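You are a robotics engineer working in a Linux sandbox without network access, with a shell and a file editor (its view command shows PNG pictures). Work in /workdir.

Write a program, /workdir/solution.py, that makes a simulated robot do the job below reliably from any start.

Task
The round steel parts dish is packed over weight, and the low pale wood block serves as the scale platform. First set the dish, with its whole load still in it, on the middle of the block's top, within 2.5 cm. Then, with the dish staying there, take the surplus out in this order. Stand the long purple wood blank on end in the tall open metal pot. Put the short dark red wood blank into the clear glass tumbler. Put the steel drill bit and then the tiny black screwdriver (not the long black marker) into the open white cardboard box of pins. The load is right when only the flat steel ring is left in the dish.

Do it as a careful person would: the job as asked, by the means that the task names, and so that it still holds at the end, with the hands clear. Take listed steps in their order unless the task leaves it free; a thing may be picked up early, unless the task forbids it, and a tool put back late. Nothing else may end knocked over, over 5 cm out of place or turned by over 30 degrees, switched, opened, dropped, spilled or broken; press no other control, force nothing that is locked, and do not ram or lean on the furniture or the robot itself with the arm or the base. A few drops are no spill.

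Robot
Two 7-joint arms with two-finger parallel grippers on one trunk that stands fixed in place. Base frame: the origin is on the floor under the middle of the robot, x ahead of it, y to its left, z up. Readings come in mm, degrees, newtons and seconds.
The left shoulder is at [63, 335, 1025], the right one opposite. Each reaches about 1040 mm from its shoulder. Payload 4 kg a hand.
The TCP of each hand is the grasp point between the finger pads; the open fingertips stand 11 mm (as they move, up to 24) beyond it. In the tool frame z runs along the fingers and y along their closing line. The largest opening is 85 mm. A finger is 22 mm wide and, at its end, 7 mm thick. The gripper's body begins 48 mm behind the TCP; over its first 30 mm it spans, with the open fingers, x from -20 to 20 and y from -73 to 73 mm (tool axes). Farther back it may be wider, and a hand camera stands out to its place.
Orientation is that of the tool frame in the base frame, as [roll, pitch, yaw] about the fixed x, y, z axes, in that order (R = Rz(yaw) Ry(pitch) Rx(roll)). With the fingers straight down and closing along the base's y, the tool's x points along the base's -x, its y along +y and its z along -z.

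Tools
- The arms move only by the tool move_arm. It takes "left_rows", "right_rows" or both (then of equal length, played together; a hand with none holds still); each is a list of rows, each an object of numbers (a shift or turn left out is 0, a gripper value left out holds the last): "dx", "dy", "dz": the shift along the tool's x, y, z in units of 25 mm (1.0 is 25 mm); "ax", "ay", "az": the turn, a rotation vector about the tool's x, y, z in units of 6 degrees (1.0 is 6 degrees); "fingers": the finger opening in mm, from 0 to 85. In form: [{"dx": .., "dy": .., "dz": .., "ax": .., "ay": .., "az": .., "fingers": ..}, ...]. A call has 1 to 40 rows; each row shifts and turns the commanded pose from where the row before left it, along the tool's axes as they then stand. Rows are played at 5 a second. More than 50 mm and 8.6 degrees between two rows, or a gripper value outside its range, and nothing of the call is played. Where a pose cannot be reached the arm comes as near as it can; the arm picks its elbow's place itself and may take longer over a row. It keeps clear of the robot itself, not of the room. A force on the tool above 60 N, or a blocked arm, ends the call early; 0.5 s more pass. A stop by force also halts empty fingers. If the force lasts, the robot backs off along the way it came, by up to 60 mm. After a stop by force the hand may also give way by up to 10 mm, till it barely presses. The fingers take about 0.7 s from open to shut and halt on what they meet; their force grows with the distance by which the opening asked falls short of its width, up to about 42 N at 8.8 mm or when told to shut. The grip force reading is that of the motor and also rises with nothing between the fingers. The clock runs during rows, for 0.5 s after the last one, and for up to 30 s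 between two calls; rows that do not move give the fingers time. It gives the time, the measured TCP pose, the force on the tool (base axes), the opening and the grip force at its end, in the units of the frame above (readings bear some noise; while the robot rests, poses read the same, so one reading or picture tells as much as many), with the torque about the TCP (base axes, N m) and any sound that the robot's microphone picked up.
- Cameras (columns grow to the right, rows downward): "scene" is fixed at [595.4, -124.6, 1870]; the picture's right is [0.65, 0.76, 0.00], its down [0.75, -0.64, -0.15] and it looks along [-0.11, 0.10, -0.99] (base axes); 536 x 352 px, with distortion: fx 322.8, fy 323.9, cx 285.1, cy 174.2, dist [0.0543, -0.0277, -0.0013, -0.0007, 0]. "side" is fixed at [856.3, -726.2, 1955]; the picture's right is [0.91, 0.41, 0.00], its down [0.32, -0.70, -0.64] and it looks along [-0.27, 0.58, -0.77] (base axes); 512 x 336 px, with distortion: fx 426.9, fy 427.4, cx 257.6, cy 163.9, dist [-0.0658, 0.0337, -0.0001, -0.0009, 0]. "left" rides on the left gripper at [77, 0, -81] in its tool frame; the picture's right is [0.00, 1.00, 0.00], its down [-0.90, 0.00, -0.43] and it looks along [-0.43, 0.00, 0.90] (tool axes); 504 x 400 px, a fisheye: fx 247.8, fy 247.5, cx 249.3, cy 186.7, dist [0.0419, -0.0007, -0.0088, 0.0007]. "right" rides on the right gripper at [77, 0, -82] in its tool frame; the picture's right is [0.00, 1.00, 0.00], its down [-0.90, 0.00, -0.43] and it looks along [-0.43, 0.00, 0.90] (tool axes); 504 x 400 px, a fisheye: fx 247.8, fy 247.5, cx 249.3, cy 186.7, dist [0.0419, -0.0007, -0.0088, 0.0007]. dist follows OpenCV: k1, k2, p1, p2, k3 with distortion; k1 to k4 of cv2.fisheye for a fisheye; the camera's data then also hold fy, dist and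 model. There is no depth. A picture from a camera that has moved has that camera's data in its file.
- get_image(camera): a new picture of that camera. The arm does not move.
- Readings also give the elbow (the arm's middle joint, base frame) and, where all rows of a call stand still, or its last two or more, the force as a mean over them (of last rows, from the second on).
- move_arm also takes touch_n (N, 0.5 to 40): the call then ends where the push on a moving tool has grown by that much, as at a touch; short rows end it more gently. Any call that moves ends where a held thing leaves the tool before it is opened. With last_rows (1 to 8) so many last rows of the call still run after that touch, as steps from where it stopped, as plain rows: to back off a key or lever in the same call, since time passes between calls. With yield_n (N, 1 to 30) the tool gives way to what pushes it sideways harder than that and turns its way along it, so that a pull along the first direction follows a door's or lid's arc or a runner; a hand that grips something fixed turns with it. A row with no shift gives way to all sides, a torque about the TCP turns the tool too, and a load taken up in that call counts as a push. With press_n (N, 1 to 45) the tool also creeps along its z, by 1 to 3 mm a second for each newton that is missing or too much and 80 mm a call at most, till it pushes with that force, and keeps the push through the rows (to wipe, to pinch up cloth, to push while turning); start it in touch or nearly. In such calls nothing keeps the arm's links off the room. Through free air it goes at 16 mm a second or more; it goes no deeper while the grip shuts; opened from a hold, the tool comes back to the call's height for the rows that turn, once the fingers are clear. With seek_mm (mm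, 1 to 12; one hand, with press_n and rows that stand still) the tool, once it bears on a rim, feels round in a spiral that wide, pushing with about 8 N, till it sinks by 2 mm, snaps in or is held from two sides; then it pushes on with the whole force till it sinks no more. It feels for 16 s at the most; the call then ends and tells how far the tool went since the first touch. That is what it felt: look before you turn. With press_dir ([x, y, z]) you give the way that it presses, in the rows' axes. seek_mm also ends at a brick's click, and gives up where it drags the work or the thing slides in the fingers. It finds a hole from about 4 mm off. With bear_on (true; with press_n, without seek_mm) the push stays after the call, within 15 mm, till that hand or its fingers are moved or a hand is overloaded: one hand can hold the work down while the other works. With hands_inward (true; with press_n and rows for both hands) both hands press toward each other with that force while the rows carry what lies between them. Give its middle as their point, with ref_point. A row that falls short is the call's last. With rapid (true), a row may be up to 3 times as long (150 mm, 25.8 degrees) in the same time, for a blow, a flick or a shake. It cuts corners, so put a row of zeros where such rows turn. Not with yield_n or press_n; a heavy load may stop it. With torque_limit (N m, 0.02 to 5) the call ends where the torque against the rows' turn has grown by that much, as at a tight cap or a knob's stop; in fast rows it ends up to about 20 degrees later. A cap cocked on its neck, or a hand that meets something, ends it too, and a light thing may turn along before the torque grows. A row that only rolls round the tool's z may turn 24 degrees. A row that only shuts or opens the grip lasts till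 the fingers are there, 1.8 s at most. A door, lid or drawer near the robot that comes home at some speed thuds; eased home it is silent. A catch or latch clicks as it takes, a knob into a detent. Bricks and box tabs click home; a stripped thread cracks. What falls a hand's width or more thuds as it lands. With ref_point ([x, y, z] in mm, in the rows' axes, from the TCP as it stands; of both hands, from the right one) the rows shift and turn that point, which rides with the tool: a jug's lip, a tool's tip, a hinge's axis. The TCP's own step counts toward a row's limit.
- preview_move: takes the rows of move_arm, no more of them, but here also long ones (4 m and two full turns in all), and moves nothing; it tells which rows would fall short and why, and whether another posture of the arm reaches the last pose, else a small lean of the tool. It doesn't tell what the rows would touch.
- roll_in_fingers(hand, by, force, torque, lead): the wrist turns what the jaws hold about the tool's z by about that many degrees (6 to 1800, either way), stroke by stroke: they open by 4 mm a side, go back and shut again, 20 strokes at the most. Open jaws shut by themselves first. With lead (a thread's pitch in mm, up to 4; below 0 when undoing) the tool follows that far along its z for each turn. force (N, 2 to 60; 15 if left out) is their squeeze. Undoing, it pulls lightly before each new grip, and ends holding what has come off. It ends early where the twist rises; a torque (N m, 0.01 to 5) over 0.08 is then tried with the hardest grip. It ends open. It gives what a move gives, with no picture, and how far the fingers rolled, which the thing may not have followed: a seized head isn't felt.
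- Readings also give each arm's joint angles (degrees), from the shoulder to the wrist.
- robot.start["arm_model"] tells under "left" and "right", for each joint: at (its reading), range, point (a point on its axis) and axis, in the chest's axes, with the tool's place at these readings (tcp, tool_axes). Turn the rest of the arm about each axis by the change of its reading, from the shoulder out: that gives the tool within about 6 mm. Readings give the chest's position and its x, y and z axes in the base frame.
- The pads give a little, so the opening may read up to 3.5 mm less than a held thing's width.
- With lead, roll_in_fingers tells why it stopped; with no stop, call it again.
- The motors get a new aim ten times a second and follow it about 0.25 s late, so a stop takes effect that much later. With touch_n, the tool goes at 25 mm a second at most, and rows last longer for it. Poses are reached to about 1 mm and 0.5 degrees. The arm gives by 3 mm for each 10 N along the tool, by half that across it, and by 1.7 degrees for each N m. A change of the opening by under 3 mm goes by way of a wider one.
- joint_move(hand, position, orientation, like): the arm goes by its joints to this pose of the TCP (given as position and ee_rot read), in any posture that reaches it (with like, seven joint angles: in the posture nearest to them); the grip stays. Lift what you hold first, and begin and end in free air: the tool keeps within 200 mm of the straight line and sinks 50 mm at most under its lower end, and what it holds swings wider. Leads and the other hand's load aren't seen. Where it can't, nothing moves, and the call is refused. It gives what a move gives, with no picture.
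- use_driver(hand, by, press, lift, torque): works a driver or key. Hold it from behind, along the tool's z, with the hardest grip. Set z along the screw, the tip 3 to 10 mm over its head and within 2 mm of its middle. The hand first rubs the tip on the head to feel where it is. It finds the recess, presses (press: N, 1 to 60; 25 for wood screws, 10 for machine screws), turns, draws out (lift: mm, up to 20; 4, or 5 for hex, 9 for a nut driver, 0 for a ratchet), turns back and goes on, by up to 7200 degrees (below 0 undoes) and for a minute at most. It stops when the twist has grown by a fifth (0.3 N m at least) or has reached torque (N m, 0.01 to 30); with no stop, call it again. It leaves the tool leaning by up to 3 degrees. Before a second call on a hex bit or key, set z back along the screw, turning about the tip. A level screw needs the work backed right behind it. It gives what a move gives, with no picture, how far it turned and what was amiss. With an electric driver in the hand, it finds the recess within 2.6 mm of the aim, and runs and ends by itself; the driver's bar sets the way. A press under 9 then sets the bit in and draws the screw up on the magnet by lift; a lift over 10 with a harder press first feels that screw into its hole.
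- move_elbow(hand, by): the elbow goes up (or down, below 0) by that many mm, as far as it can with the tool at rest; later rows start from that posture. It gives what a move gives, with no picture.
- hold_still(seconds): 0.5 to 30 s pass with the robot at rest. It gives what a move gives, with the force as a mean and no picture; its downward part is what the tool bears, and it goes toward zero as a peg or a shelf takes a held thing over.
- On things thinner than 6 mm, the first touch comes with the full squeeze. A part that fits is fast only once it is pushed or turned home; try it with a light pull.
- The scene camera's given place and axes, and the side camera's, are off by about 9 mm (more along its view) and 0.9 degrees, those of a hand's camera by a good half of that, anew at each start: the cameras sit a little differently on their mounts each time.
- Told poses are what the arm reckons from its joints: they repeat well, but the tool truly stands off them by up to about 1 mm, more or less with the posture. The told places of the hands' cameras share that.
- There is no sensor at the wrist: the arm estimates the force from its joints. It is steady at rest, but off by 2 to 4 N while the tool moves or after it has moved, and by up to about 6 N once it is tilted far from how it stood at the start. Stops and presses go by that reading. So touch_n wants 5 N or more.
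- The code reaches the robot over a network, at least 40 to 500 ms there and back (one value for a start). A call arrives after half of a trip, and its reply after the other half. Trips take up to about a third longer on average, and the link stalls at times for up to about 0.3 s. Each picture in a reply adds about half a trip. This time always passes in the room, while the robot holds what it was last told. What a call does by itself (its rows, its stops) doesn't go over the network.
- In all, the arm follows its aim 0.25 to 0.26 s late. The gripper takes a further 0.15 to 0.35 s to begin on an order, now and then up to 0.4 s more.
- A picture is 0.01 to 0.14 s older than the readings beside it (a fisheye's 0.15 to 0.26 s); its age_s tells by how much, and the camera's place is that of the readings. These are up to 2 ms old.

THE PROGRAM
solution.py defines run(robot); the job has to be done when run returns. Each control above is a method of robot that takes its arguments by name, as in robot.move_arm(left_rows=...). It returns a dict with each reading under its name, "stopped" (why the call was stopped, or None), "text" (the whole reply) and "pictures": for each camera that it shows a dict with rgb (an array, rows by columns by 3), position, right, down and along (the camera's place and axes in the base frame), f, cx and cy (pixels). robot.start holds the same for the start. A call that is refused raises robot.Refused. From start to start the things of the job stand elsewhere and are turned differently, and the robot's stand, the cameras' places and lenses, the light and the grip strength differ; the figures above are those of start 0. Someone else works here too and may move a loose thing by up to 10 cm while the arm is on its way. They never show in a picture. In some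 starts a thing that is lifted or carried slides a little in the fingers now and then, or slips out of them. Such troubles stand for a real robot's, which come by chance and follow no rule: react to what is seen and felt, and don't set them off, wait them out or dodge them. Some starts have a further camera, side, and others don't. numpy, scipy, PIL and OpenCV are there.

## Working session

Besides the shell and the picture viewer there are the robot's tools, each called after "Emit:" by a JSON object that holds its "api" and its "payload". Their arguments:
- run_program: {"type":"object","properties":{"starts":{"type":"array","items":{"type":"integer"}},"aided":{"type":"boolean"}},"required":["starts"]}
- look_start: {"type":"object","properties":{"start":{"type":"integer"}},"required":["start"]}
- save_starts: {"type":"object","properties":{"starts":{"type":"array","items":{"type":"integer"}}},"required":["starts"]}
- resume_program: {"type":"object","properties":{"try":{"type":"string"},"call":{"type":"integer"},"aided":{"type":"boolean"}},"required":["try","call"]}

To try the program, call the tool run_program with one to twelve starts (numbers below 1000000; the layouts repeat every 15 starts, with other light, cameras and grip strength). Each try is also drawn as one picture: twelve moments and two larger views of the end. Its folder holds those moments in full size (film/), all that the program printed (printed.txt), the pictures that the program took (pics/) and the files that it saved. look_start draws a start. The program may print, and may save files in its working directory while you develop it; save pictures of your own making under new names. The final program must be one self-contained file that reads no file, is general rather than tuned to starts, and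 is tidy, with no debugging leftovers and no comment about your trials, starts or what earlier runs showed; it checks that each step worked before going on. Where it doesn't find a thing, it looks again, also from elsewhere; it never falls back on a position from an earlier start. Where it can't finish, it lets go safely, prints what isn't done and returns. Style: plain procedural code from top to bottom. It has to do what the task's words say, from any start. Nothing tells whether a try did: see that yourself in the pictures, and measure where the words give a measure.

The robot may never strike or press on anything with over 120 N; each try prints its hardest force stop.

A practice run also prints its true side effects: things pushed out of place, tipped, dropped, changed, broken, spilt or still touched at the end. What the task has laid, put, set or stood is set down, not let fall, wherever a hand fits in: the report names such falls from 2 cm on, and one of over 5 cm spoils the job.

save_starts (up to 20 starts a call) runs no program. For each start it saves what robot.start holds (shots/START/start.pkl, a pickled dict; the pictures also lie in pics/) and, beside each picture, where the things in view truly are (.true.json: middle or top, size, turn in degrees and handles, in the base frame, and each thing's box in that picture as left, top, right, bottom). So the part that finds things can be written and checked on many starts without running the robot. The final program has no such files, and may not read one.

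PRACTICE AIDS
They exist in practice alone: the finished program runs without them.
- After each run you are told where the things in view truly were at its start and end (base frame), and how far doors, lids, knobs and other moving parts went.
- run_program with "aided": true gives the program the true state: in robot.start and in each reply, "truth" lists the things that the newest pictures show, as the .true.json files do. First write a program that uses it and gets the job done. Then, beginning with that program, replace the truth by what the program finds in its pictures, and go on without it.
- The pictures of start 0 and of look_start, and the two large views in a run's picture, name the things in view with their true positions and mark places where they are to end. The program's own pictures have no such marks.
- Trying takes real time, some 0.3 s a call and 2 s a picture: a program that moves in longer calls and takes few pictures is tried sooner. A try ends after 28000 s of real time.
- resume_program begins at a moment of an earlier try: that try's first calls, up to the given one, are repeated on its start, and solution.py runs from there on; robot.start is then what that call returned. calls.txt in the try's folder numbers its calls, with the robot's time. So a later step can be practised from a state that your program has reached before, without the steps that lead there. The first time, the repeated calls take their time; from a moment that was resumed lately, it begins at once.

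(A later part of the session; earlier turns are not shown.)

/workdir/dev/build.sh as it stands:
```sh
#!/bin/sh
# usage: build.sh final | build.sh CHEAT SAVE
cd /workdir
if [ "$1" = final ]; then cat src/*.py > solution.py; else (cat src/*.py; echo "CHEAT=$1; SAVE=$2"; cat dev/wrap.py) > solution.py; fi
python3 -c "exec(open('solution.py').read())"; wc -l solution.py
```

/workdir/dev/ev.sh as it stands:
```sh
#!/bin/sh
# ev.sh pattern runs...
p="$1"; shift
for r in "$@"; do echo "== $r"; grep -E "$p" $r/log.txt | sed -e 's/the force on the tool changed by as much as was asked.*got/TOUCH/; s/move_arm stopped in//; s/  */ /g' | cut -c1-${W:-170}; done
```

Emit:
{"api": "run_program", "payload": {"starts": [74,75,76,77,78,79,80,81,82,83,84,85]}}

```text
start 74: the program ran to its end; ended at 276 s after 200 calls; force stops 0; side effects: none; picture: runs/016_start74/film.png
truly, at the start (base frame, mm): steel parts dish middle [612.0, 170.0, 921.0], turned -90.0 degrees; low wood block middle [662.0, -244.0, 922.0], turned -100.0 degrees; purple wood blank middle [612.0, 169.0, 936.0], turned -90.0 degrees; tin pot middle [745.0, -4.0, 950.0], turned 106.0 degrees; red hardwood blank middle [642.0, 177.0, 924.0], turned -91.0 degrees; tumbler middle [480.0, -264.0, 946.0], turned -90.0 degrees; 20 mm Forstner bit middle [606.0, 148.0, 922.0], turned -109.0 degrees; box of panel pins middle [608.0, 7.0, 926.0], turned 133.0 degrees; mini screwdriver middle [612.0, 207.0, 918.0], turned -87.0 degrees; opener plate middle [612.0, 170.0, 915.0], turned -91.0 degrees; wax tin lid middle [582.0, 400.0, 931.0], turned -90.0 degrees; wax tin middle [582.0, 400.0, 916.0], turned -90.0 degrees
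truly, at the end (base frame, mm): steel parts dish middle [663.0, -245.0, 966.0], turned -94.0 degrees; low wood block middle [663.0, -244.0, 922.0], turned -100.0 degrees; purple wood blank middle [745.0, -3.0, 967.0], turned 75.0 degrees; tin pot middle [745.0, -4.0, 950.0], turned 106.0 degrees; red hardwood blank middle [482.0, -261.0, 922.0], turned -179.0 degrees; tumbler middle [481.0, -264.0, 946.0], turned -90.0 degrees; 20 mm Forstner bit middle [610.0, 2.0, 911.0], turned -125.0 degrees; box of panel pins middle [608.0, 7.0, 926.0], turned 133.0 degrees; mini screwdriver middle [614.0, 7.0, 918.0], turned -120.0 degrees; black marker middle [546.0, -482.0, 906.0], turned -167.0 degrees; wax tin lid middle [582.0, 400.0, 931.0], turned -90.0 degrees; black marker cap middle [532.0, -424.0, 907.0], turned -167.0 degrees; wax tin middle [582.0, 400.0, 916.0], turned -90.0 degrees; cotton rag middle [595.0, 608.0, 901.0], its own corners [[482.0, 697.0, 901.0], [504.0, 501.0, 901.0], [701.0, 522.0, 901.0], [680.0, 718.0, 901.0]], 100% lying open; opener plate middle [662.0, -245.0, 960.0], turned -94.0 degrees
Done: only the ring is left in the dish on the block.

start 75: the program ran to its end; ended at 300 s after 212 calls; force stops 0; side effects: none; picture: runs/016_start75/film.png
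truly, at the start (base frame, mm): steel parts dish middle [662.0, 170.0, 921.0], turned -90.0 degrees; low wood block middle [526.0, -184.0, 922.0], turned 122.0 degrees; purple wood blank middle [662.0, 169.0, 936.0], turned -90.0 degrees; tin pot middle [666.0, -72.0, 950.0], turned 108.0 degrees; red hardwood blank middle [692.0, 177.0, 924.0], turned -91.0 degrees; tumbler middle [538.0, -325.0, 946.0], turned 100.0 degrees; 20 mm Forstner bit middle [656.0, 148.0, 922.0], turned -109.0 degrees; box of panel pins middle [508.0, 47.0, 926.0], turned -102.0 degrees; mini screwdriver middle [662.0, 207.0, 918.0], turned -87.0 degrees; opener plate middle [662.0, 170.0, 915.0], turned -91.0 degrees
truly, at the end (base frame, mm): steel parts dish middle [526.0, -184.0, 966.0], turned -93.0 degrees; low wood block middle [526.0, -184.0, 922.0], turned 122.0 degrees; purple wood blank middle [669.0, -73.0, 967.0], turned -28.0 degrees; tin pot middle [666.0, -72.0, 950.0], turned 108.0 degrees; red hardwood blank middle [537.0, -325.0, 922.0], turned -85.0 degrees; tumbler middle [538.0, -325.0, 946.0], turned 100.0 degrees; 20 mm Forstner bit middle [511.0, 51.0, 911.0], turned 1.0 degrees; box of panel pins middle [508.0, 47.0, 926.0], turned -102.0 degrees; mini screwdriver middle [509.0, 47.0, 922.0], turned -13.0 degrees; black marker middle [596.0, -483.0, 906.0], turned -167.0 degrees; black marker cap middle [582.0, -424.0, 907.0], turned -167.0 degrees; wax tin lid middle [632.0, 400.0, 931.0], turned -90.0 degrees; wax tin middle [632.0, 400.0, 916.0], turned -90.0 degrees; cotton rag middle [645.0, 608.0, 901.0], its own corners [[532.0, 697.0, 901.0], [554.0, 501.0, 901.0], [751.0, 522.0, 901.0], [730.0, 718.0, 901.0]], 100% lying open; opener plate middle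 [526.0, -184.0, 960.0], turned -94.0 degrees
truly, parts that move: right finish cupboard door turns from 0 (shut) to 108 (open) degrees: 0 at the start, 0 to 0 on the way, 0 at the end; top tool unit drawer slides from 0 (shut) to 475 (open) mm: 0 at the start, 0 to 0 on the way, 0 at the end
Done: only the ring is left in the dish on the block.

start 76: the program ran to its end; ended at 312 s after 202 calls; force stops 0; side effects: none; picture: runs/016_start76/film.png
truly, at the start (base frame, mm): steel parts dish middle [612.0, 170.0, 921.0], turned -90.0 degrees; low wood block middle [646.0, -51.0, 922.0], turned 99.0 degrees; purple wood blank middle [612.0, 169.0, 936.0], turned -90.0 degrees; tin pot middle [829.0, 223.0, 950.0], turned 80.0 degrees; red hardwood blank middle [642.0, 177.0, 924.0], turned -91.0 degrees; tumbler middle [583.0, -301.0, 946.0], turned -175.0 degrees; 20 mm Forstner bit middle [606.0, 148.0, 922.0], turned -109.0 degrees; box of panel pins middle [463.0, 202.0, 926.0], turned -77.0 degrees; mini screwdriver middle [612.0, 207.0, 918.0], turned -87.0 degrees; wax tin lid middle [582.0, 400.0, 931.0], turned -90.0 degrees; wax tin middle [582.0, 400.0, 916.0], turned -90.0 degrees; opener plate middle [612.0, 170.0, 915.0], turned -91.0 degrees
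truly, at the end (base frame, mm): steel parts dish middle [646.0, -51.0, 966.0], turned -86.0 degrees; low wood block middle [646.0, -51.0, 922.0], turned 99.0 degrees; purple wood blank middle [831.0, 224.0, 967.0], turned 134.0 degrees; tin pot middle [829.0, 223.0, 950.0], turned 80.0 degrees; red hardwood blank middle [584.0, -303.0, 922.0], turned 2.0 degrees; tumbler middle [583.0, -301.0, 946.0], turned -174.0 degrees; 20 mm Forstner bit middle [463.0, 205.0, 911.0], turned -157.0 degrees; box of panel pins middle [463.0, 202.0, 926.0], turned -77.0 degrees; mini screwdriver middle [481.0, 211.0, 908.0], turned 8.0 degrees; black marker middle [546.0, -482.0, 906.0], turned -167.0 degrees; wax tin lid middle [582.0, 400.0, 931.0], turned -90.0 degrees; black marker cap middle [532.0, -424.0, 907.0], turned -167.0 degrees; wax tin middle [582.0, 400.0, 916.0], turned -90.0 degrees; cotton rag middle [595.0, 608.0, 901.0], its own corners [[482.0, 697.0, 901.0], [504.0, 501.0, 901.0], [701.0, 522.0, 901.0], [680.0, 718.0, 901.0]], 100% lying open
truly, parts that move: top tool unit drawer slides from 0 (shut) to 475 (open) mm: 0 at the start, 0 to 0 on the way, 0 at the end; right finish cupboard door turns from 0 (shut) to 108 (open) degrees: 0 at the start, 0 to 0 on the way, 0 at the end
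Done: only the ring is left in the dish on the block.

start 77: the program ran to its end; ended at 278 s after 200 calls; force stops 0; side effects: none; picture: runs/016_start77/film.png
truly, at the start (base frame, mm): steel parts dish middle [612.0, 120.0, 921.0], turned -90.0 degrees; low wood block middle [674.0, -199.0, 922.0], turned 174.0 degrees; purple wood blank middle [612.0, 119.0, 936.0], turned -90.0 degrees; tin pot middle [873.0, -188.0, 950.0], turned 22.0 degrees; red hardwood blank middle [642.0, 127.0, 924.0], turned -91.0 degrees; tumbler middle [517.0, -235.0, 946.0], turned -103.0 degrees; 20 mm Forstner bit middle [606.0, 98.0, 922.0], turned -109.0 degrees; box of panel pins middle [472.0, -101.0, 926.0], turned 4.0 degrees; mini screwdriver middle [612.0, 157.0, 918.0], turned -87.0 degrees; opener plate middle [612.0, 120.0, 915.0], turned -91.0 degrees; wax tin lid middle [582.0, 350.0, 931.0], turned -90.0 degrees; wax tin middle [582.0, 350.0, 916.0], turned -90.0 degrees
truly, at the end (base frame, mm): steel parts dish middle [675.0, -200.0, 966.0], turned -92.0 degrees; low wood block middle [674.0, -199.0, 922.0], turned 175.0 degrees; purple wood blank middle [873.0, -189.0, 967.0], turned -40.0 degrees; tin pot middle [873.0, -188.0, 950.0], turned 22.0 degrees; red hardwood blank middle [516.0, -233.0, 922.0], turned 3.0 degrees; tumbler middle [517.0, -235.0, 946.0], turned -103.0 degrees; 20 mm Forstner bit middle [470.0, -99.0, 911.0], turned -71.0 degrees; box of panel pins middle [472.0, -101.0, 926.0], turned 4.0 degrees; mini screwdriver middle [475.0, -129.0, 908.0], turned -86.0 degrees; black marker cap middle [532.0, -474.0, 907.0], turned -167.0 degrees; black marker middle [546.0, -532.0, 906.0], turned -167.0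 degrees; wax tin lid middle [582.0, 350.0, 931.0], turned -90.0 degrees; cotton rag middle [595.0, 558.0, 901.0], its own corners [[482.0, 647.0, 901.0], [504.0, 451.0, 901.0], [701.0, 472.0, 901.0], [680.0, 668.0, 901.0]], 100% lying open; wax tin middle [582.0, 350.0, 916.0], turned -90.0 degrees
truly, parts that move: right finish cupboard door turns from 0 (shut) to 108 (open) degrees: 0 at the start, 0 to 0 on the way, 0 at the end; top tool unit drawer slides from 0 (shut) to 475 (open) mm: 0 at the start, 0 to 0 on the way, 0 at the end
Done: only the ring is left in the dish on the block.

start 78: the program ran to its end; ended at 336 s after 200 calls; force stops 0; side effects: none; picture: runs/016_start78/film.png
truly, at the start (base frame, mm): steel parts dish middle [662.0, 120.0, 921.0], turned -90.0 degrees; low wood block middle [672.0, -270.0, 922.0], turned 139.0 degrees; purple wood blank middle [662.0, 119.0, 936.0], turned -90.0 degrees; tin pot middle [938.0, -80.0, 950.0], turned 67.0 degrees; red hardwood blank middle [692.0, 127.0, 924.0], turned -91.0 degrees; tumbler middle [521.0, -194.0, 946.0], turned 8.0 degrees; 20 mm Forstner bit middle [656.0, 98.0, 922.0], turned -109.0 degrees; box of panel pins middle [732.0, -90.0, 926.0], turned -51.0 degrees; mini screwdriver middle [662.0, 157.0, 918.0], turned -87.0 degrees; cotton rag middle [645.0, 558.0, 901.0], its own corners [[532.0, 647.0, 901.0], [554.0, 451.0, 901.0], [751.0, 472.0, 901.0], [729.0, 668.0, 901.0]], 100% lying open
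truly, at the end (base frame, mm): steel parts dish middle [673.0, -271.0, 966.0], turned -85.0 degrees; low wood block middle [672.0, -270.0, 922.0], turned 139.0 degrees; purple wood blank middle [938.0, -79.0, 967.0], turned 59.0 degrees; tin pot middle [938.0, -80.0, 950.0], turned 67.0 degrees; red hardwood blank middle [522.0, -194.0, 922.0], turned 33.0 degrees; tumbler middle [522.0, -194.0, 946.0], turned 7.0 degrees; 20 mm Forstner bit middle [738.0, -84.0, 911.0], turned -158.0 degrees; box of panel pins middle [732.0, -90.0, 926.0], turned -51.0 degrees; mini screwdriver middle [754.0, -72.0, 908.0], turned -143.0 degrees; black marker cap middle [582.0, -474.0, 907.0], turned -167.0 degrees; black marker middle [596.0, -532.0, 906.0], turned -167.0 degrees; wax tin lid middle [632.0, 350.0, 931.0], turned -90.0 degrees; cotton rag middle [645.0, 558.0, 901.0], its own corners [[532.0, 647.0, 901.0], [554.0, 451.0, 901.0], [751.0, 472.0, 901.0], [729.0, 668.0, 901.0]], 100% lying open; wax tin middle [632.0, 350.0, 916.0], turned -90.0 degrees; opener plate middle [672.0, -271.0, 960.0], turned -85.0 degrees
truly, parts that move: right finish cupboard door turns from 0 (shut) to 108 (open) degrees: 0 at the start, 0 to 0 on the way, 0 at the end; top tool unit drawer slides from 0 (shut) to 475 (open) mm: 0 at the start, 0 to 0 on the way, 0 at the end
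Done: only the ring is left in the dish on the block.

start 79: the program ran to its end; ended at 348 s after 206 calls; force stops 0; side effects: none; picture: runs/016_start79/film.png
truly, at the start (base frame, mm): steel parts dish middle [662.0, 170.0, 921.0], turned -90.0 degrees; low wood block middle [616.0, -8.0, 922.0], turned 158.0 degrees; purple wood blank middle [662.0, 169.0, 936.0], turned -90.0 degrees; tin pot middle [943.0, 31.0, 950.0], turned -147.0 degrees; red hardwood blank middle [692.0, 177.0, 924.0], turned -91.0 degrees; tumbler middle [543.0, -249.0, 946.0], turned -124.0 degrees; 20 mm Forstner bit middle [656.0, 148.0, 922.0], turned -109.0 degrees; box of panel pins middle [509.0, 202.0, 926.0], turned 77.0 degrees; mini screwdriver middle [662.0, 207.0, 918.0], turned -87.0 degrees
truly, at the end (base frame, mm): steel parts dish middle [612.0, -10.0, 966.0], turned -87.0 degrees; low wood block middle [616.0, -8.0, 922.0], turned 158.0 degrees; purple wood blank middle [944.0, 31.0, 967.0], turned 162.0 degrees; tin pot middle [943.0, 31.0, 950.0], turned -146.0 degrees; red hardwood blank middle [550.0, -249.0, 941.0], turned 0.0 degrees; tumbler middle [543.0, -249.0, 946.0], turned -124.0 degrees; 20 mm Forstner bit middle [508.0, 201.0, 911.0], turned 0.0 degrees; box of panel pins middle [509.0, 202.0, 926.0], turned 77.0 degrees; mini screwdriver middle [484.0, 209.0, 908.0], turned 164.0 degrees; black marker middle [596.0, -483.0, 906.0], turned -167.0 degrees; black marker cap middle [582.0, -424.0, 907.0], turned -167.0 degrees; wax tin lid middle [632.0, 400.0, 931.0], turned -90.0 degrees; wax tin middle [632.0, 400.0, 916.0], turned -90.0 degrees; cotton rag middle [645.0, 608.0, 901.0], its own corners [[532.0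, 697.0, 901.0], [554.0, 501.0, 901.0], [751.0, 522.0, 901.0], [730.0, 718.0, 901.0]], 100% lying open
truly, parts that move: right finish cupboard door turns from 0 (shut) to 108 (open) degrees: 0 at the start, 0 to 0 on the way, 0 at the end; top tool unit drawer slides from 0 (shut) to 475 (open) mm: 0 at the start, 0 to 0 on the way, 0 at the end
Done: only the ring is left in the dish on the block.

start 80: the program ran to its end; ended at 303 s after 200 calls; force stops 0; side effects: none; picture: runs/016_start80/film.png
truly, at the start (base frame, mm): steel parts dish middle [612.0, 120.0, 921.0], turned -90.0 degrees; low wood block middle [491.0, -180.0, 922.0], turned 89.0 degrees; purple wood blank middle [612.0, 119.0, 936.0], turned -90.0 degrees; tin pot middle [896.0, 82.0, 950.0], turned -166.0 degrees; red hardwood blank middle [642.0, 127.0, 924.0], turned -91.0 degrees; tumbler middle [677.0, -228.0, 946.0], turned 2.0 degrees; 20 mm Forstner bit middle [606.0, 98.0, 922.0], turned -109.0 degrees; box of panel pins middle [549.0, -59.0, 926.0], turned 67.0 degrees; mini screwdriver middle [612.0, 157.0, 918.0], turned -87.0 degrees; opener plate middle [612.0, 120.0, 915.0], turned -91.0 degrees; wax tin lid middle [582.0, 350.0, 931.0], turned -90.0 degrees; wax tin middle [582.0, 350.0, 916.0], turned -90.0 degrees
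truly, at the end (base frame, mm): steel parts dish middle [492.0, -180.0, 966.0], turned -95.0 degrees; low wood block middle [491.0, -180.0, 922.0], turned 89.0 degrees; purple wood blank middle [899.0, 84.0, 967.0], turned 25.0 degrees; tin pot middle [896.0, 82.0, 950.0], turned -166.0 degrees; red hardwood blank middle [676.0, -229.0, 922.0], turned -1.0 degrees; tumbler middle [677.0, -228.0, 946.0], turned 2.0 degrees; 20 mm Forstner bit middle [548.0, -55.0, 911.0], turned -9.0 degrees; box of panel pins middle [549.0, -59.0, 926.0], turned 67.0 degrees; mini screwdriver middle [546.0, -59.0, 922.0], turned -23.0 degrees; black marker cap middle [532.0, -474.0, 907.0], turned -167.0 degrees; black marker middle [546.0, -532.0, 906.0], turned -167.0 degrees; wax tin lid middle [582.0, 350.0, 931.0], turned -90.0 degrees; cotton rag middle [595.0, 558.0, 901.0], its own corners [[482.0, 647.0, 901.0], [504.0, 451.0, 901.0], [701.0, 472.0, 901.0], [680.0, 668.0, 901.0]], 100% lying open; wax tin middle [582.0, 350.0, 916.0], turned -90.0 degrees; opener plate middle [491.0, -180.0, 960.0], turned -95.0 degrees
truly, parts that move: right finish cupboard door turns from 0 (shut) to 108 (open) degrees: 0 at the start, 0 to 0 on the way, 0 at the end; top tool unit drawer slides from 0 (shut) to 475 (open) mm: 0 at the start, 0 to 0 on the way, 0 at the end
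Done: only the ring is left in the dish on the block.

start 81: the program ran to its end; ended at 288 s after 200 calls; force stops 0; side effects: none; picture: runs/016_start81/film.png
truly, at the start (base frame, mm): steel parts dish middle [662.0, 170.0, 921.0], turned -90.0 degrees; low wood block middle [551.0, -130.0, 922.0], turned 126.0 degrees; purple wood blank middle [662.0, 169.0, 936.0], turned -90.0 degrees; tin pot middle [845.0, -130.0, 950.0], turned 117.0 degrees; red hardwood blank middle [692.0, 177.0, 924.0], turned -91.0 degrees; tumbler middle [518.0, -318.0, 946.0], turned -161.0 degrees; 20 mm Forstner bit middle [656.0, 148.0, 922.0], turned -109.0 degrees; box of panel pins middle [629.0, 33.0, 926.0], turned 10.0 degrees; mini screwdriver middle [662.0, 207.0, 918.0], turned -87.0 degrees; opener plate middle [662.0, 170.0, 915.0], turned -91.0 degrees
truly, at the end (base frame, mm): steel parts dish middle [551.0, -129.0, 966.0], turned -86.0 degrees; low wood block middle [551.0, -130.0, 922.0], turned 126.0 degrees; purple wood blank middle [845.0, -132.0, 967.0], turned -65.0 degrees; tin pot middle [845.0, -130.0, 950.0], turned 117.0 degrees; red hardwood blank middle [517.0, -319.0, 922.0], turned 178.0 degrees; tumbler middle [518.0, -318.0, 946.0], turned -161.0 degrees; 20 mm Forstner bit middle [631.0, 35.0, 911.0], turned -67.0 degrees; box of panel pins middle [629.0, 33.0, 926.0], turned 10.0 degrees; mini screwdriver middle [630.0, 34.0, 922.0], turned -79.0 degrees; black marker middle [596.0, -483.0, 906.0], turned -167.0 degrees; black marker cap middle [582.0, -424.0, 907.0], turned -167.0 degrees; wax tin lid middle [632.0, 400.0, 931.0], turned -90.0 degrees; wax tin middle [632.0, 400.0, 916.0], turned -90.0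 degrees; cotton rag middle [645.0, 608.0, 901.0], its own corners [[532.0, 697.0, 901.0], [554.0, 501.0, 901.0], [751.0, 522.0, 901.0], [730.0, 718.0, 901.0]], 100% lying open
truly, parts that move: right finish cupboard door turns from 0 (shut) to 108 (open) degrees: 0 at the start, 0 to 0 on the way, 0 at the end; top tool unit drawer slides from 0 (shut) to 475 (open) mm: 0 at the start, 0 to 0 on the way, 0 at the end
Done: only the ring is left in the dish on the block.

start 82: the program ran to its end; ended at 300 s after 202 calls; force stops 0; side effects: none; picture: runs/016_start82/film.png
truly, at the start (base frame, mm): steel parts dish middle [662.0, 170.0, 921.0], turned -90.0 degrees; low wood block middle [526.0, -83.0, 922.0], turned 114.0 degrees; purple wood blank middle [662.0, 169.0, 936.0], turned -90.0 degrees; tin pot middle [914.0, -12.0, 950.0], turned 90.0 degrees; red hardwood blank middle [692.0, 177.0, 924.0], turned -91.0 degrees; tumbler middle [699.0, -202.0, 946.0], turned 159.0 degrees; 20 mm Forstner bit middle [656.0, 148.0, 922.0], turned -109.0 degrees; box of panel pins middle [633.0, -8.0, 926.0], turned 92.0 degrees; mini screwdriver middle [662.0, 207.0, 918.0], turned -87.0 degrees; wax tin lid middle [632.0, 400.0, 931.0], turned -90.0 degrees; opener plate middle [662.0, 170.0, 915.0], turned -91.0 degrees; wax tin middle [632.0, 400.0, 916.0], turned -90.0 degrees
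truly, at the end (base frame, mm): steel parts dish middle [524.0, -84.0, 966.0], turned -88.0 degrees; low wood block middle [527.0, -83.0, 922.0], turned 115.0 degrees; purple wood blank middle [914.0, -11.0, 967.0], turned 54.0 degrees; tin pot middle [914.0, -12.0, 950.0], turned 90.0 degrees; red hardwood blank middle [699.0, -202.0, 922.0], turned 2.0 degrees; tumbler middle [699.0, -202.0, 946.0], turned 159.0 degrees; 20 mm Forstner bit middle [632.0, -14.0, 911.0], turned -163.0 degrees; box of panel pins middle [633.0, -8.0, 926.0], turned 92.0 degrees; mini screwdriver middle [632.0, -10.0, 922.0], turned -176.0 degrees; black marker middle [596.0, -483.0, 906.0], turned -167.0 degrees; black marker cap middle [582.0, -424.0, 907.0], turned -167.0 degrees; wax tin lid middle [632.0, 400.0, 931.0], turned -90.0 degrees; wax tin middle [632.0, 400.0, 916.0], turned -90.0 degrees; cotton rag middle [645.0, 608.0, 901.0], its own corners [[532.0, 697.0, 901.0], [554.0, 501.0, 901.0], [751.0, 522.0, 901.0], [730.0, 718.0, 901.0]], 100% lying open
truly, parts that move: top tool unit drawer slides from 0 (shut) to 475 (open) mm: 0 at the start, 0 to 0 on the way, 0 at the end
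Done: only the ring is left in the dish on the block.

start 83: the program ran to its end; ended at 350 s after 216 calls; force stops 0; side effects: none; picture: runs/016_start83/film.png
truly, at the start (base frame, mm): steel parts dish middle [662.0, 170.0, 921.0], turned -90.0 degrees; low wood block middle [566.0, -111.0, 922.0], turned -107.0 degrees; purple wood blank middle [662.0, 169.0, 936.0], turned -90.0 degrees; tin pot middle [908.0, 221.0, 950.0], turned -105.0 degrees; red hardwood blank middle [692.0, 177.0, 924.0], turned -91.0 degrees; tumbler middle [699.0, -124.0, 946.0], turned 21.0 degrees; 20 mm Forstner bit middle [656.0, 148.0, 922.0], turned -109.0 degrees; box of panel pins middle [570.0, 25.0, 926.0], turned 167.0 degrees; mini screwdriver middle [662.0, 207.0, 918.0], turned -87.0 degrees; wax tin lid middle [632.0, 400.0, 931.0], turned -90.0 degrees; wax tin middle [632.0, 400.0, 916.0], turned -90.0 degrees; opener plate middle [662.0, 170.0, 915.0], turned -91.0 degrees
truly, at the end (base frame, mm): steel parts dish middle [564.0, -110.0, 966.0], turned -85.0 degrees; low wood block middle [566.0, -111.0, 922.0], turned -107.0 degrees; purple wood blank middle [913.0, 225.0, 967.0], turned -151.0 degrees; tin pot middle [908.0, 221.0, 950.0], turned -105.0 degrees; red hardwood blank middle [706.0, -121.0, 941.0], turned 30.0 degrees; tumbler middle [699.0, -124.0, 946.0], turned 21.0 degrees; 20 mm Forstner bit middle [576.0, 20.0, 911.0], turned -89.0 degrees; box of panel pins middle [570.0, 25.0, 926.0], turned 167.0 degrees; mini screwdriver middle [573.0, 53.0, 908.0], turned -103.0 degrees; black marker middle [596.0, -483.0, 906.0], turned -167.0 degrees; black marker cap middle [582.0, -424.0, 907.0], turned -167.0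 degrees; wax tin lid middle [632.0, 400.0, 931.0], turned -90.0 degrees; wax tin middle [632.0, 400.0, 916.0], turned -90.0 degrees; cotton rag middle [645.0, 608.0, 901.0], its own corners [[532.0, 697.0, 901.0], [554.0, 501.0, 901.0], [751.0, 522.0, 901.0], [730.0, 718.0, 901.0]], 100% lying open
truly, parts that move: top tool unit drawer slides from 0 (shut) to 475 (open) mm: 0 at the start, 0 to 0 on the way, 0 at the end; right finish cupboard door turns from 0 (shut) to 108 (open) degrees: 0 at the start, 0 to 0 on the way, 0 at the end
Done: only the ring is left in the dish on the block.

start 84: the program ran to its end; ended at 282 s after 200 calls; force stops 0; side effects: none; picture: runs/016_start84/film.png
truly, at the start (base frame, mm): steel parts dish middle [662.0, 170.0, 921.0], turned -90.0 degrees; low wood block middle [692.0, -94.0, 922.0], turned 69.0 degrees; purple wood blank middle [662.0, 169.0, 936.0], turned -90.0 degrees; tin pot middle [821.0, 21.0, 950.0], turned -17.0 degrees; red hardwood blank middle [692.0, 177.0, 924.0], turned -91.0 degrees; tumbler middle [692.0, -444.0, 946.0], turned -17.0 degrees; 20 mm Forstner bit middle [656.0, 148.0, 922.0], turned -109.0 degrees; box of panel pins middle [539.0, 13.0, 926.0], turned 131.0 degrees; mini screwdriver middle [662.0, 207.0, 918.0], turned -87.0 degrees; opener plate middle [662.0, 170.0, 915.0], turned -91.0 degrees
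truly, at the end (base frame, mm): steel parts dish middle [690.0, -93.0, 966.0], turned -88.0 degrees; low wood block middle [692.0, -94.0, 922.0], turned 69.0 degrees; purple wood blank middle [824.0, 24.0, 967.0], turned 38.0 degrees; tin pot middle [821.0, 21.0, 950.0], turned -17.0 degrees; red hardwood blank middle [695.0, -444.0, 938.0], turned 1.0 degrees; tumbler middle [692.0, -444.0, 946.0], turned -17.0 degrees; 20 mm Forstner bit middle [527.0, 1.0, 911.0], turned -135.0 degrees; box of panel pins middle [539.0, 13.0, 926.0], turned 131.0 degrees; mini screwdriver middle [549.0, 26.0, 908.0], turned -130.0 degrees; black marker middle [596.0, -483.0, 906.0], turned -167.0 degrees; black marker cap middle [582.0, -424.0, 907.0], turned -167.0 degrees; wax tin lid middle [632.0, 400.0, 931.0], turned -90.0 degrees; wax tin middle [632.0, 400.0, 916.0], turned -90.0 degrees; cotton rag middle [645.0, 608.0, 901.0], its own corners [[532.0, 697.0, 901.0], [554.0, 501.0, 901.0], [751.0, 522.0, 901.0], [730.0, 718.0, 901.0]], 100% lying open
Done: only the ring is left in the dish on the block.

start 85: the program ran to its end; ended at 287 s after 200 calls; force stops 0; side effects: none; picture: runs/016_start85/film.png
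truly, at the start (base frame, mm): steel parts dish middle [662.0, 170.0, 921.0], turned -90.0 degrees; low wood block middle [681.0, -183.0, 922.0], turned -96.0 degrees; purple wood blank middle [662.0, 169.0, 936.0], turned -90.0 degrees; tin pot middle [778.0, -89.0, 950.0], turned 93.0 degrees; red hardwood blank middle [692.0, 177.0, 924.0], turned -91.0 degrees; tumbler middle [702.0, -363.0, 946.0], turned 147.0 degrees; 20 mm Forstner bit middle [656.0, 148.0, 922.0], turned -109.0 degrees; box of panel pins middle [547.0, 7.0, 926.0], turned 155.0 degrees; mini screwdriver middle [662.0, 207.0, 918.0], turned -87.0 degrees; opener plate middle [662.0, 170.0, 915.0], turned -91.0 degrees
truly, at the end (base frame, mm): steel parts dish middle [680.0, -185.0, 966.0], turned -86.0 degrees; low wood block middle [681.0, -183.0, 922.0], turned -96.0 degrees; purple wood blank middle [779.0, -89.0, 967.0], turned -16.0 degrees; tin pot middle [778.0, -89.0, 950.0], turned 93.0 degrees; red hardwood blank middle [710.0, -364.0, 941.0], turned -1.0 degrees; tumbler middle [702.0, -363.0, 946.0], turned 147.0 degrees; 20 mm Forstner bit middle [547.0, 4.0, 911.0], turned -111.0 degrees; box of panel pins middle [547.0, 7.0, 926.0], turned 155.0 degrees; mini screwdriver middle [546.0, 5.0, 922.0], turned -115.0 degrees; black marker middle [596.0, -483.0, 906.0], turned -167.0 degrees; black marker cap middle [582.0, -424.0, 907.0], turned -167.0 degrees; wax tin lid middle [632.0, 400.0, 931.0], turned -90.0 degrees; wax tin middle [632.0, 400.0, 916.0], turned -90.0 degrees; cotton rag middle [645.0, 608.0, 901.0], its own corners [[532.0, 697.0, 901.0], [554.0, 501.0, 901.0], [751.0, 522.0, 901.0], [730.0, 718.0, 901.0]], 100% lying open
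Done: only the ring is left in the dish on the block.
```

```bash
cd /workdir && dev/ev.sh '!!|\?\?|NONE|STOP.*left the|FAILED|False|swing|Trace|Error|SOUND' runs/016_start* | cut -c1-200 | tr '\n' '|'; echo; for s in 75 83; do grep -B4 'NONE' runs/016_start$s/log.txt | cut -c1-150; done; grep -c refit runs/016_start79/log.txt runs/016_start78/log.txt; grep -E 'refit.*dish|block at' runs/016_start79/log.txt | head -8 | cut -c1-150
```

```text
== runs/016_start74|== runs/016_start75| 144.1 c100 pick red NONE|== runs/016_start76|== runs/016_start77|== runs/016_start78|== runs/016_start79|== runs/016_start80|== runs/016_start81|== runs/016_start82|== runs/016_start83| 117.3 c68 pick purple NONE|== runs/016_start84| 236.9 c169 is_missing tumbler 20 ??|== runs/016_start85|
 133.7 c96 find_outline v23 screwdriver at [ 527. -148.  964.] yaw -0 pitch 0 fit 0.30
 133.7 c96 find_outline v23 bit at [ 519. -208.  966.] yaw -39 pitch 0 fit 0.26
 133.7 c96 find_outline v23 screwdriver at [ 527. -148.  964.] yaw -0 pitch 0 fit 0.30
 144.1 c100 refit v24 dish at [ 526. -180.  966.] yaw 0 pitch 0 fit 0.22 by [0.1 3.2 0. ] [0. 0. 0.]
 144.1 c100 pick red NONE
 102.2 c62 find_outline v15 screwdriver at [ 559. -128.  964.] yaw -29 pitch 0 fit 0.18
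 102.2 c62 find_outline v15 bit at [ 559. -131.  966.] yaw -26 pitch 0 fit 0.22
 102.2 c62 find_outline v15 screwdriver at [560. -72. 964.] yaw 8 pitch 0 fit 0.25
 117.3 c68 refit v16 dish at [ 565. -115.  966.] yaw 0 pitch 0 fit 0.25 by [ 0.9 -5.9  0. ] [0. 0. 0.]
 117.3 c68 pick purple NONE
runs/016_start79/log.txt:17
runs/016_start78/log.txt:17
  28.4 c20 find_outline v5 block at [620.  -9. 922.] yaw 68 pitch 0 fit 0.51
  60.0 c32 refit v8 dish at [664. 170. 921.] yaw 0 pitch 0 fit 0.51 by [ 0.6 -0.3  0. ] [0. 0. 0.]
  74.7 c42 refit v11 dish at [744.  18. 996.] yaw 0 pitch -0 fit 0.34 by [-0.3  1.9 -1.9] [-0.8  0.3 -0.2]
  74.7 c42 find_outline v11 block at [616.  -9. 922.] yaw 69 pitch 0 fit 0.35
  80.3 c46 refit v12 dish at [617.  -9. 987.] yaw 0 pitch 0 fit 0.40 by [ 0.9  0.3 -1. ] [ 0.1 -0.7 -0.1]
  80.3 c46 find_outline v12 block at [591. -17. 922.] yaw 46 pitch 0 fit 0.01
  80.3 c46 find_outline v12 block at [515. -65. 922.] yaw -0 pitch 0 fit 0.05
  93.3 c54 find_outline v13 block at [604. -24. 922.] yaw 3 pitch 0 fit 0.00
```

```bash
cd /workdir && dev/build.sh final && grep -n -i -E 'open\(|pickle|truth|debug|trial|print\(|run [0-9]|start [0-9]|import ' solution.py; grep -n '#' solution.py | grep -v -- '-----' | cut -c1-140; md5sum solution.py
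```

```text
1280 solution.py
10:import cv2
11:import numpy as np
12:from scipy.spatial.transform import Rotation
506:        trials = best + spread * random.standard_normal((count, len(best)))
507:        trials[0] = best
508:        elite = trials[np.argsort(-score(trials))[:count // 12]]
1280:    print("Not done: " + "; ".join(faults) if faults else "Done: only the ring is left in the dish on the block.")
17:# Height of the bench top, and the corners of the part of it that the arms can work on.
27:# Half sizes; for vessels also the depth of the hollow and how the wall flares.
34:# Where a top edge shows in pictures, as half sizes.
37:# One side of a rod's outline, as straight pieces: start, end and number of points.
41:# Tone against the bench (log brightness, red/green, green/blue) and its spread.
46:# The tone of grey, and the direction in which each blank's tone lies from it.
50:# Each thing and where it goes, in the order of the task.
53:# Grips to choose from: places along the part, leans of the tool, openings, and the fingertips' height
54:# over the part's underside.
59:# Places along a part for any grip that fits, when none of the above does.
61:# The finger opening while a thing is held, and the one that lets it go.
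64:# The fit from which a thing counts as found in a search, and as confirmed in a close picture.
318:    # Each link: its two ends as (y, z), the number of balls along it, their x values and their radius.
1275:                break  # Only a rod that has left the dish may have sunk out of sight among the pins.
36db32dfaf502d678b56f4e7436c16f7  solution.py
```

```bash
cd /workdir && sed -i 's/\btrials\b/guesses/g' src/e_view.py && dev/build.sh final && cp solution.py dev/final_candidate.py && md5sum solution.py
```

```text
1280 solution.py
b278b91c0ac7fbc83baf02f86060e771  solution.py
```

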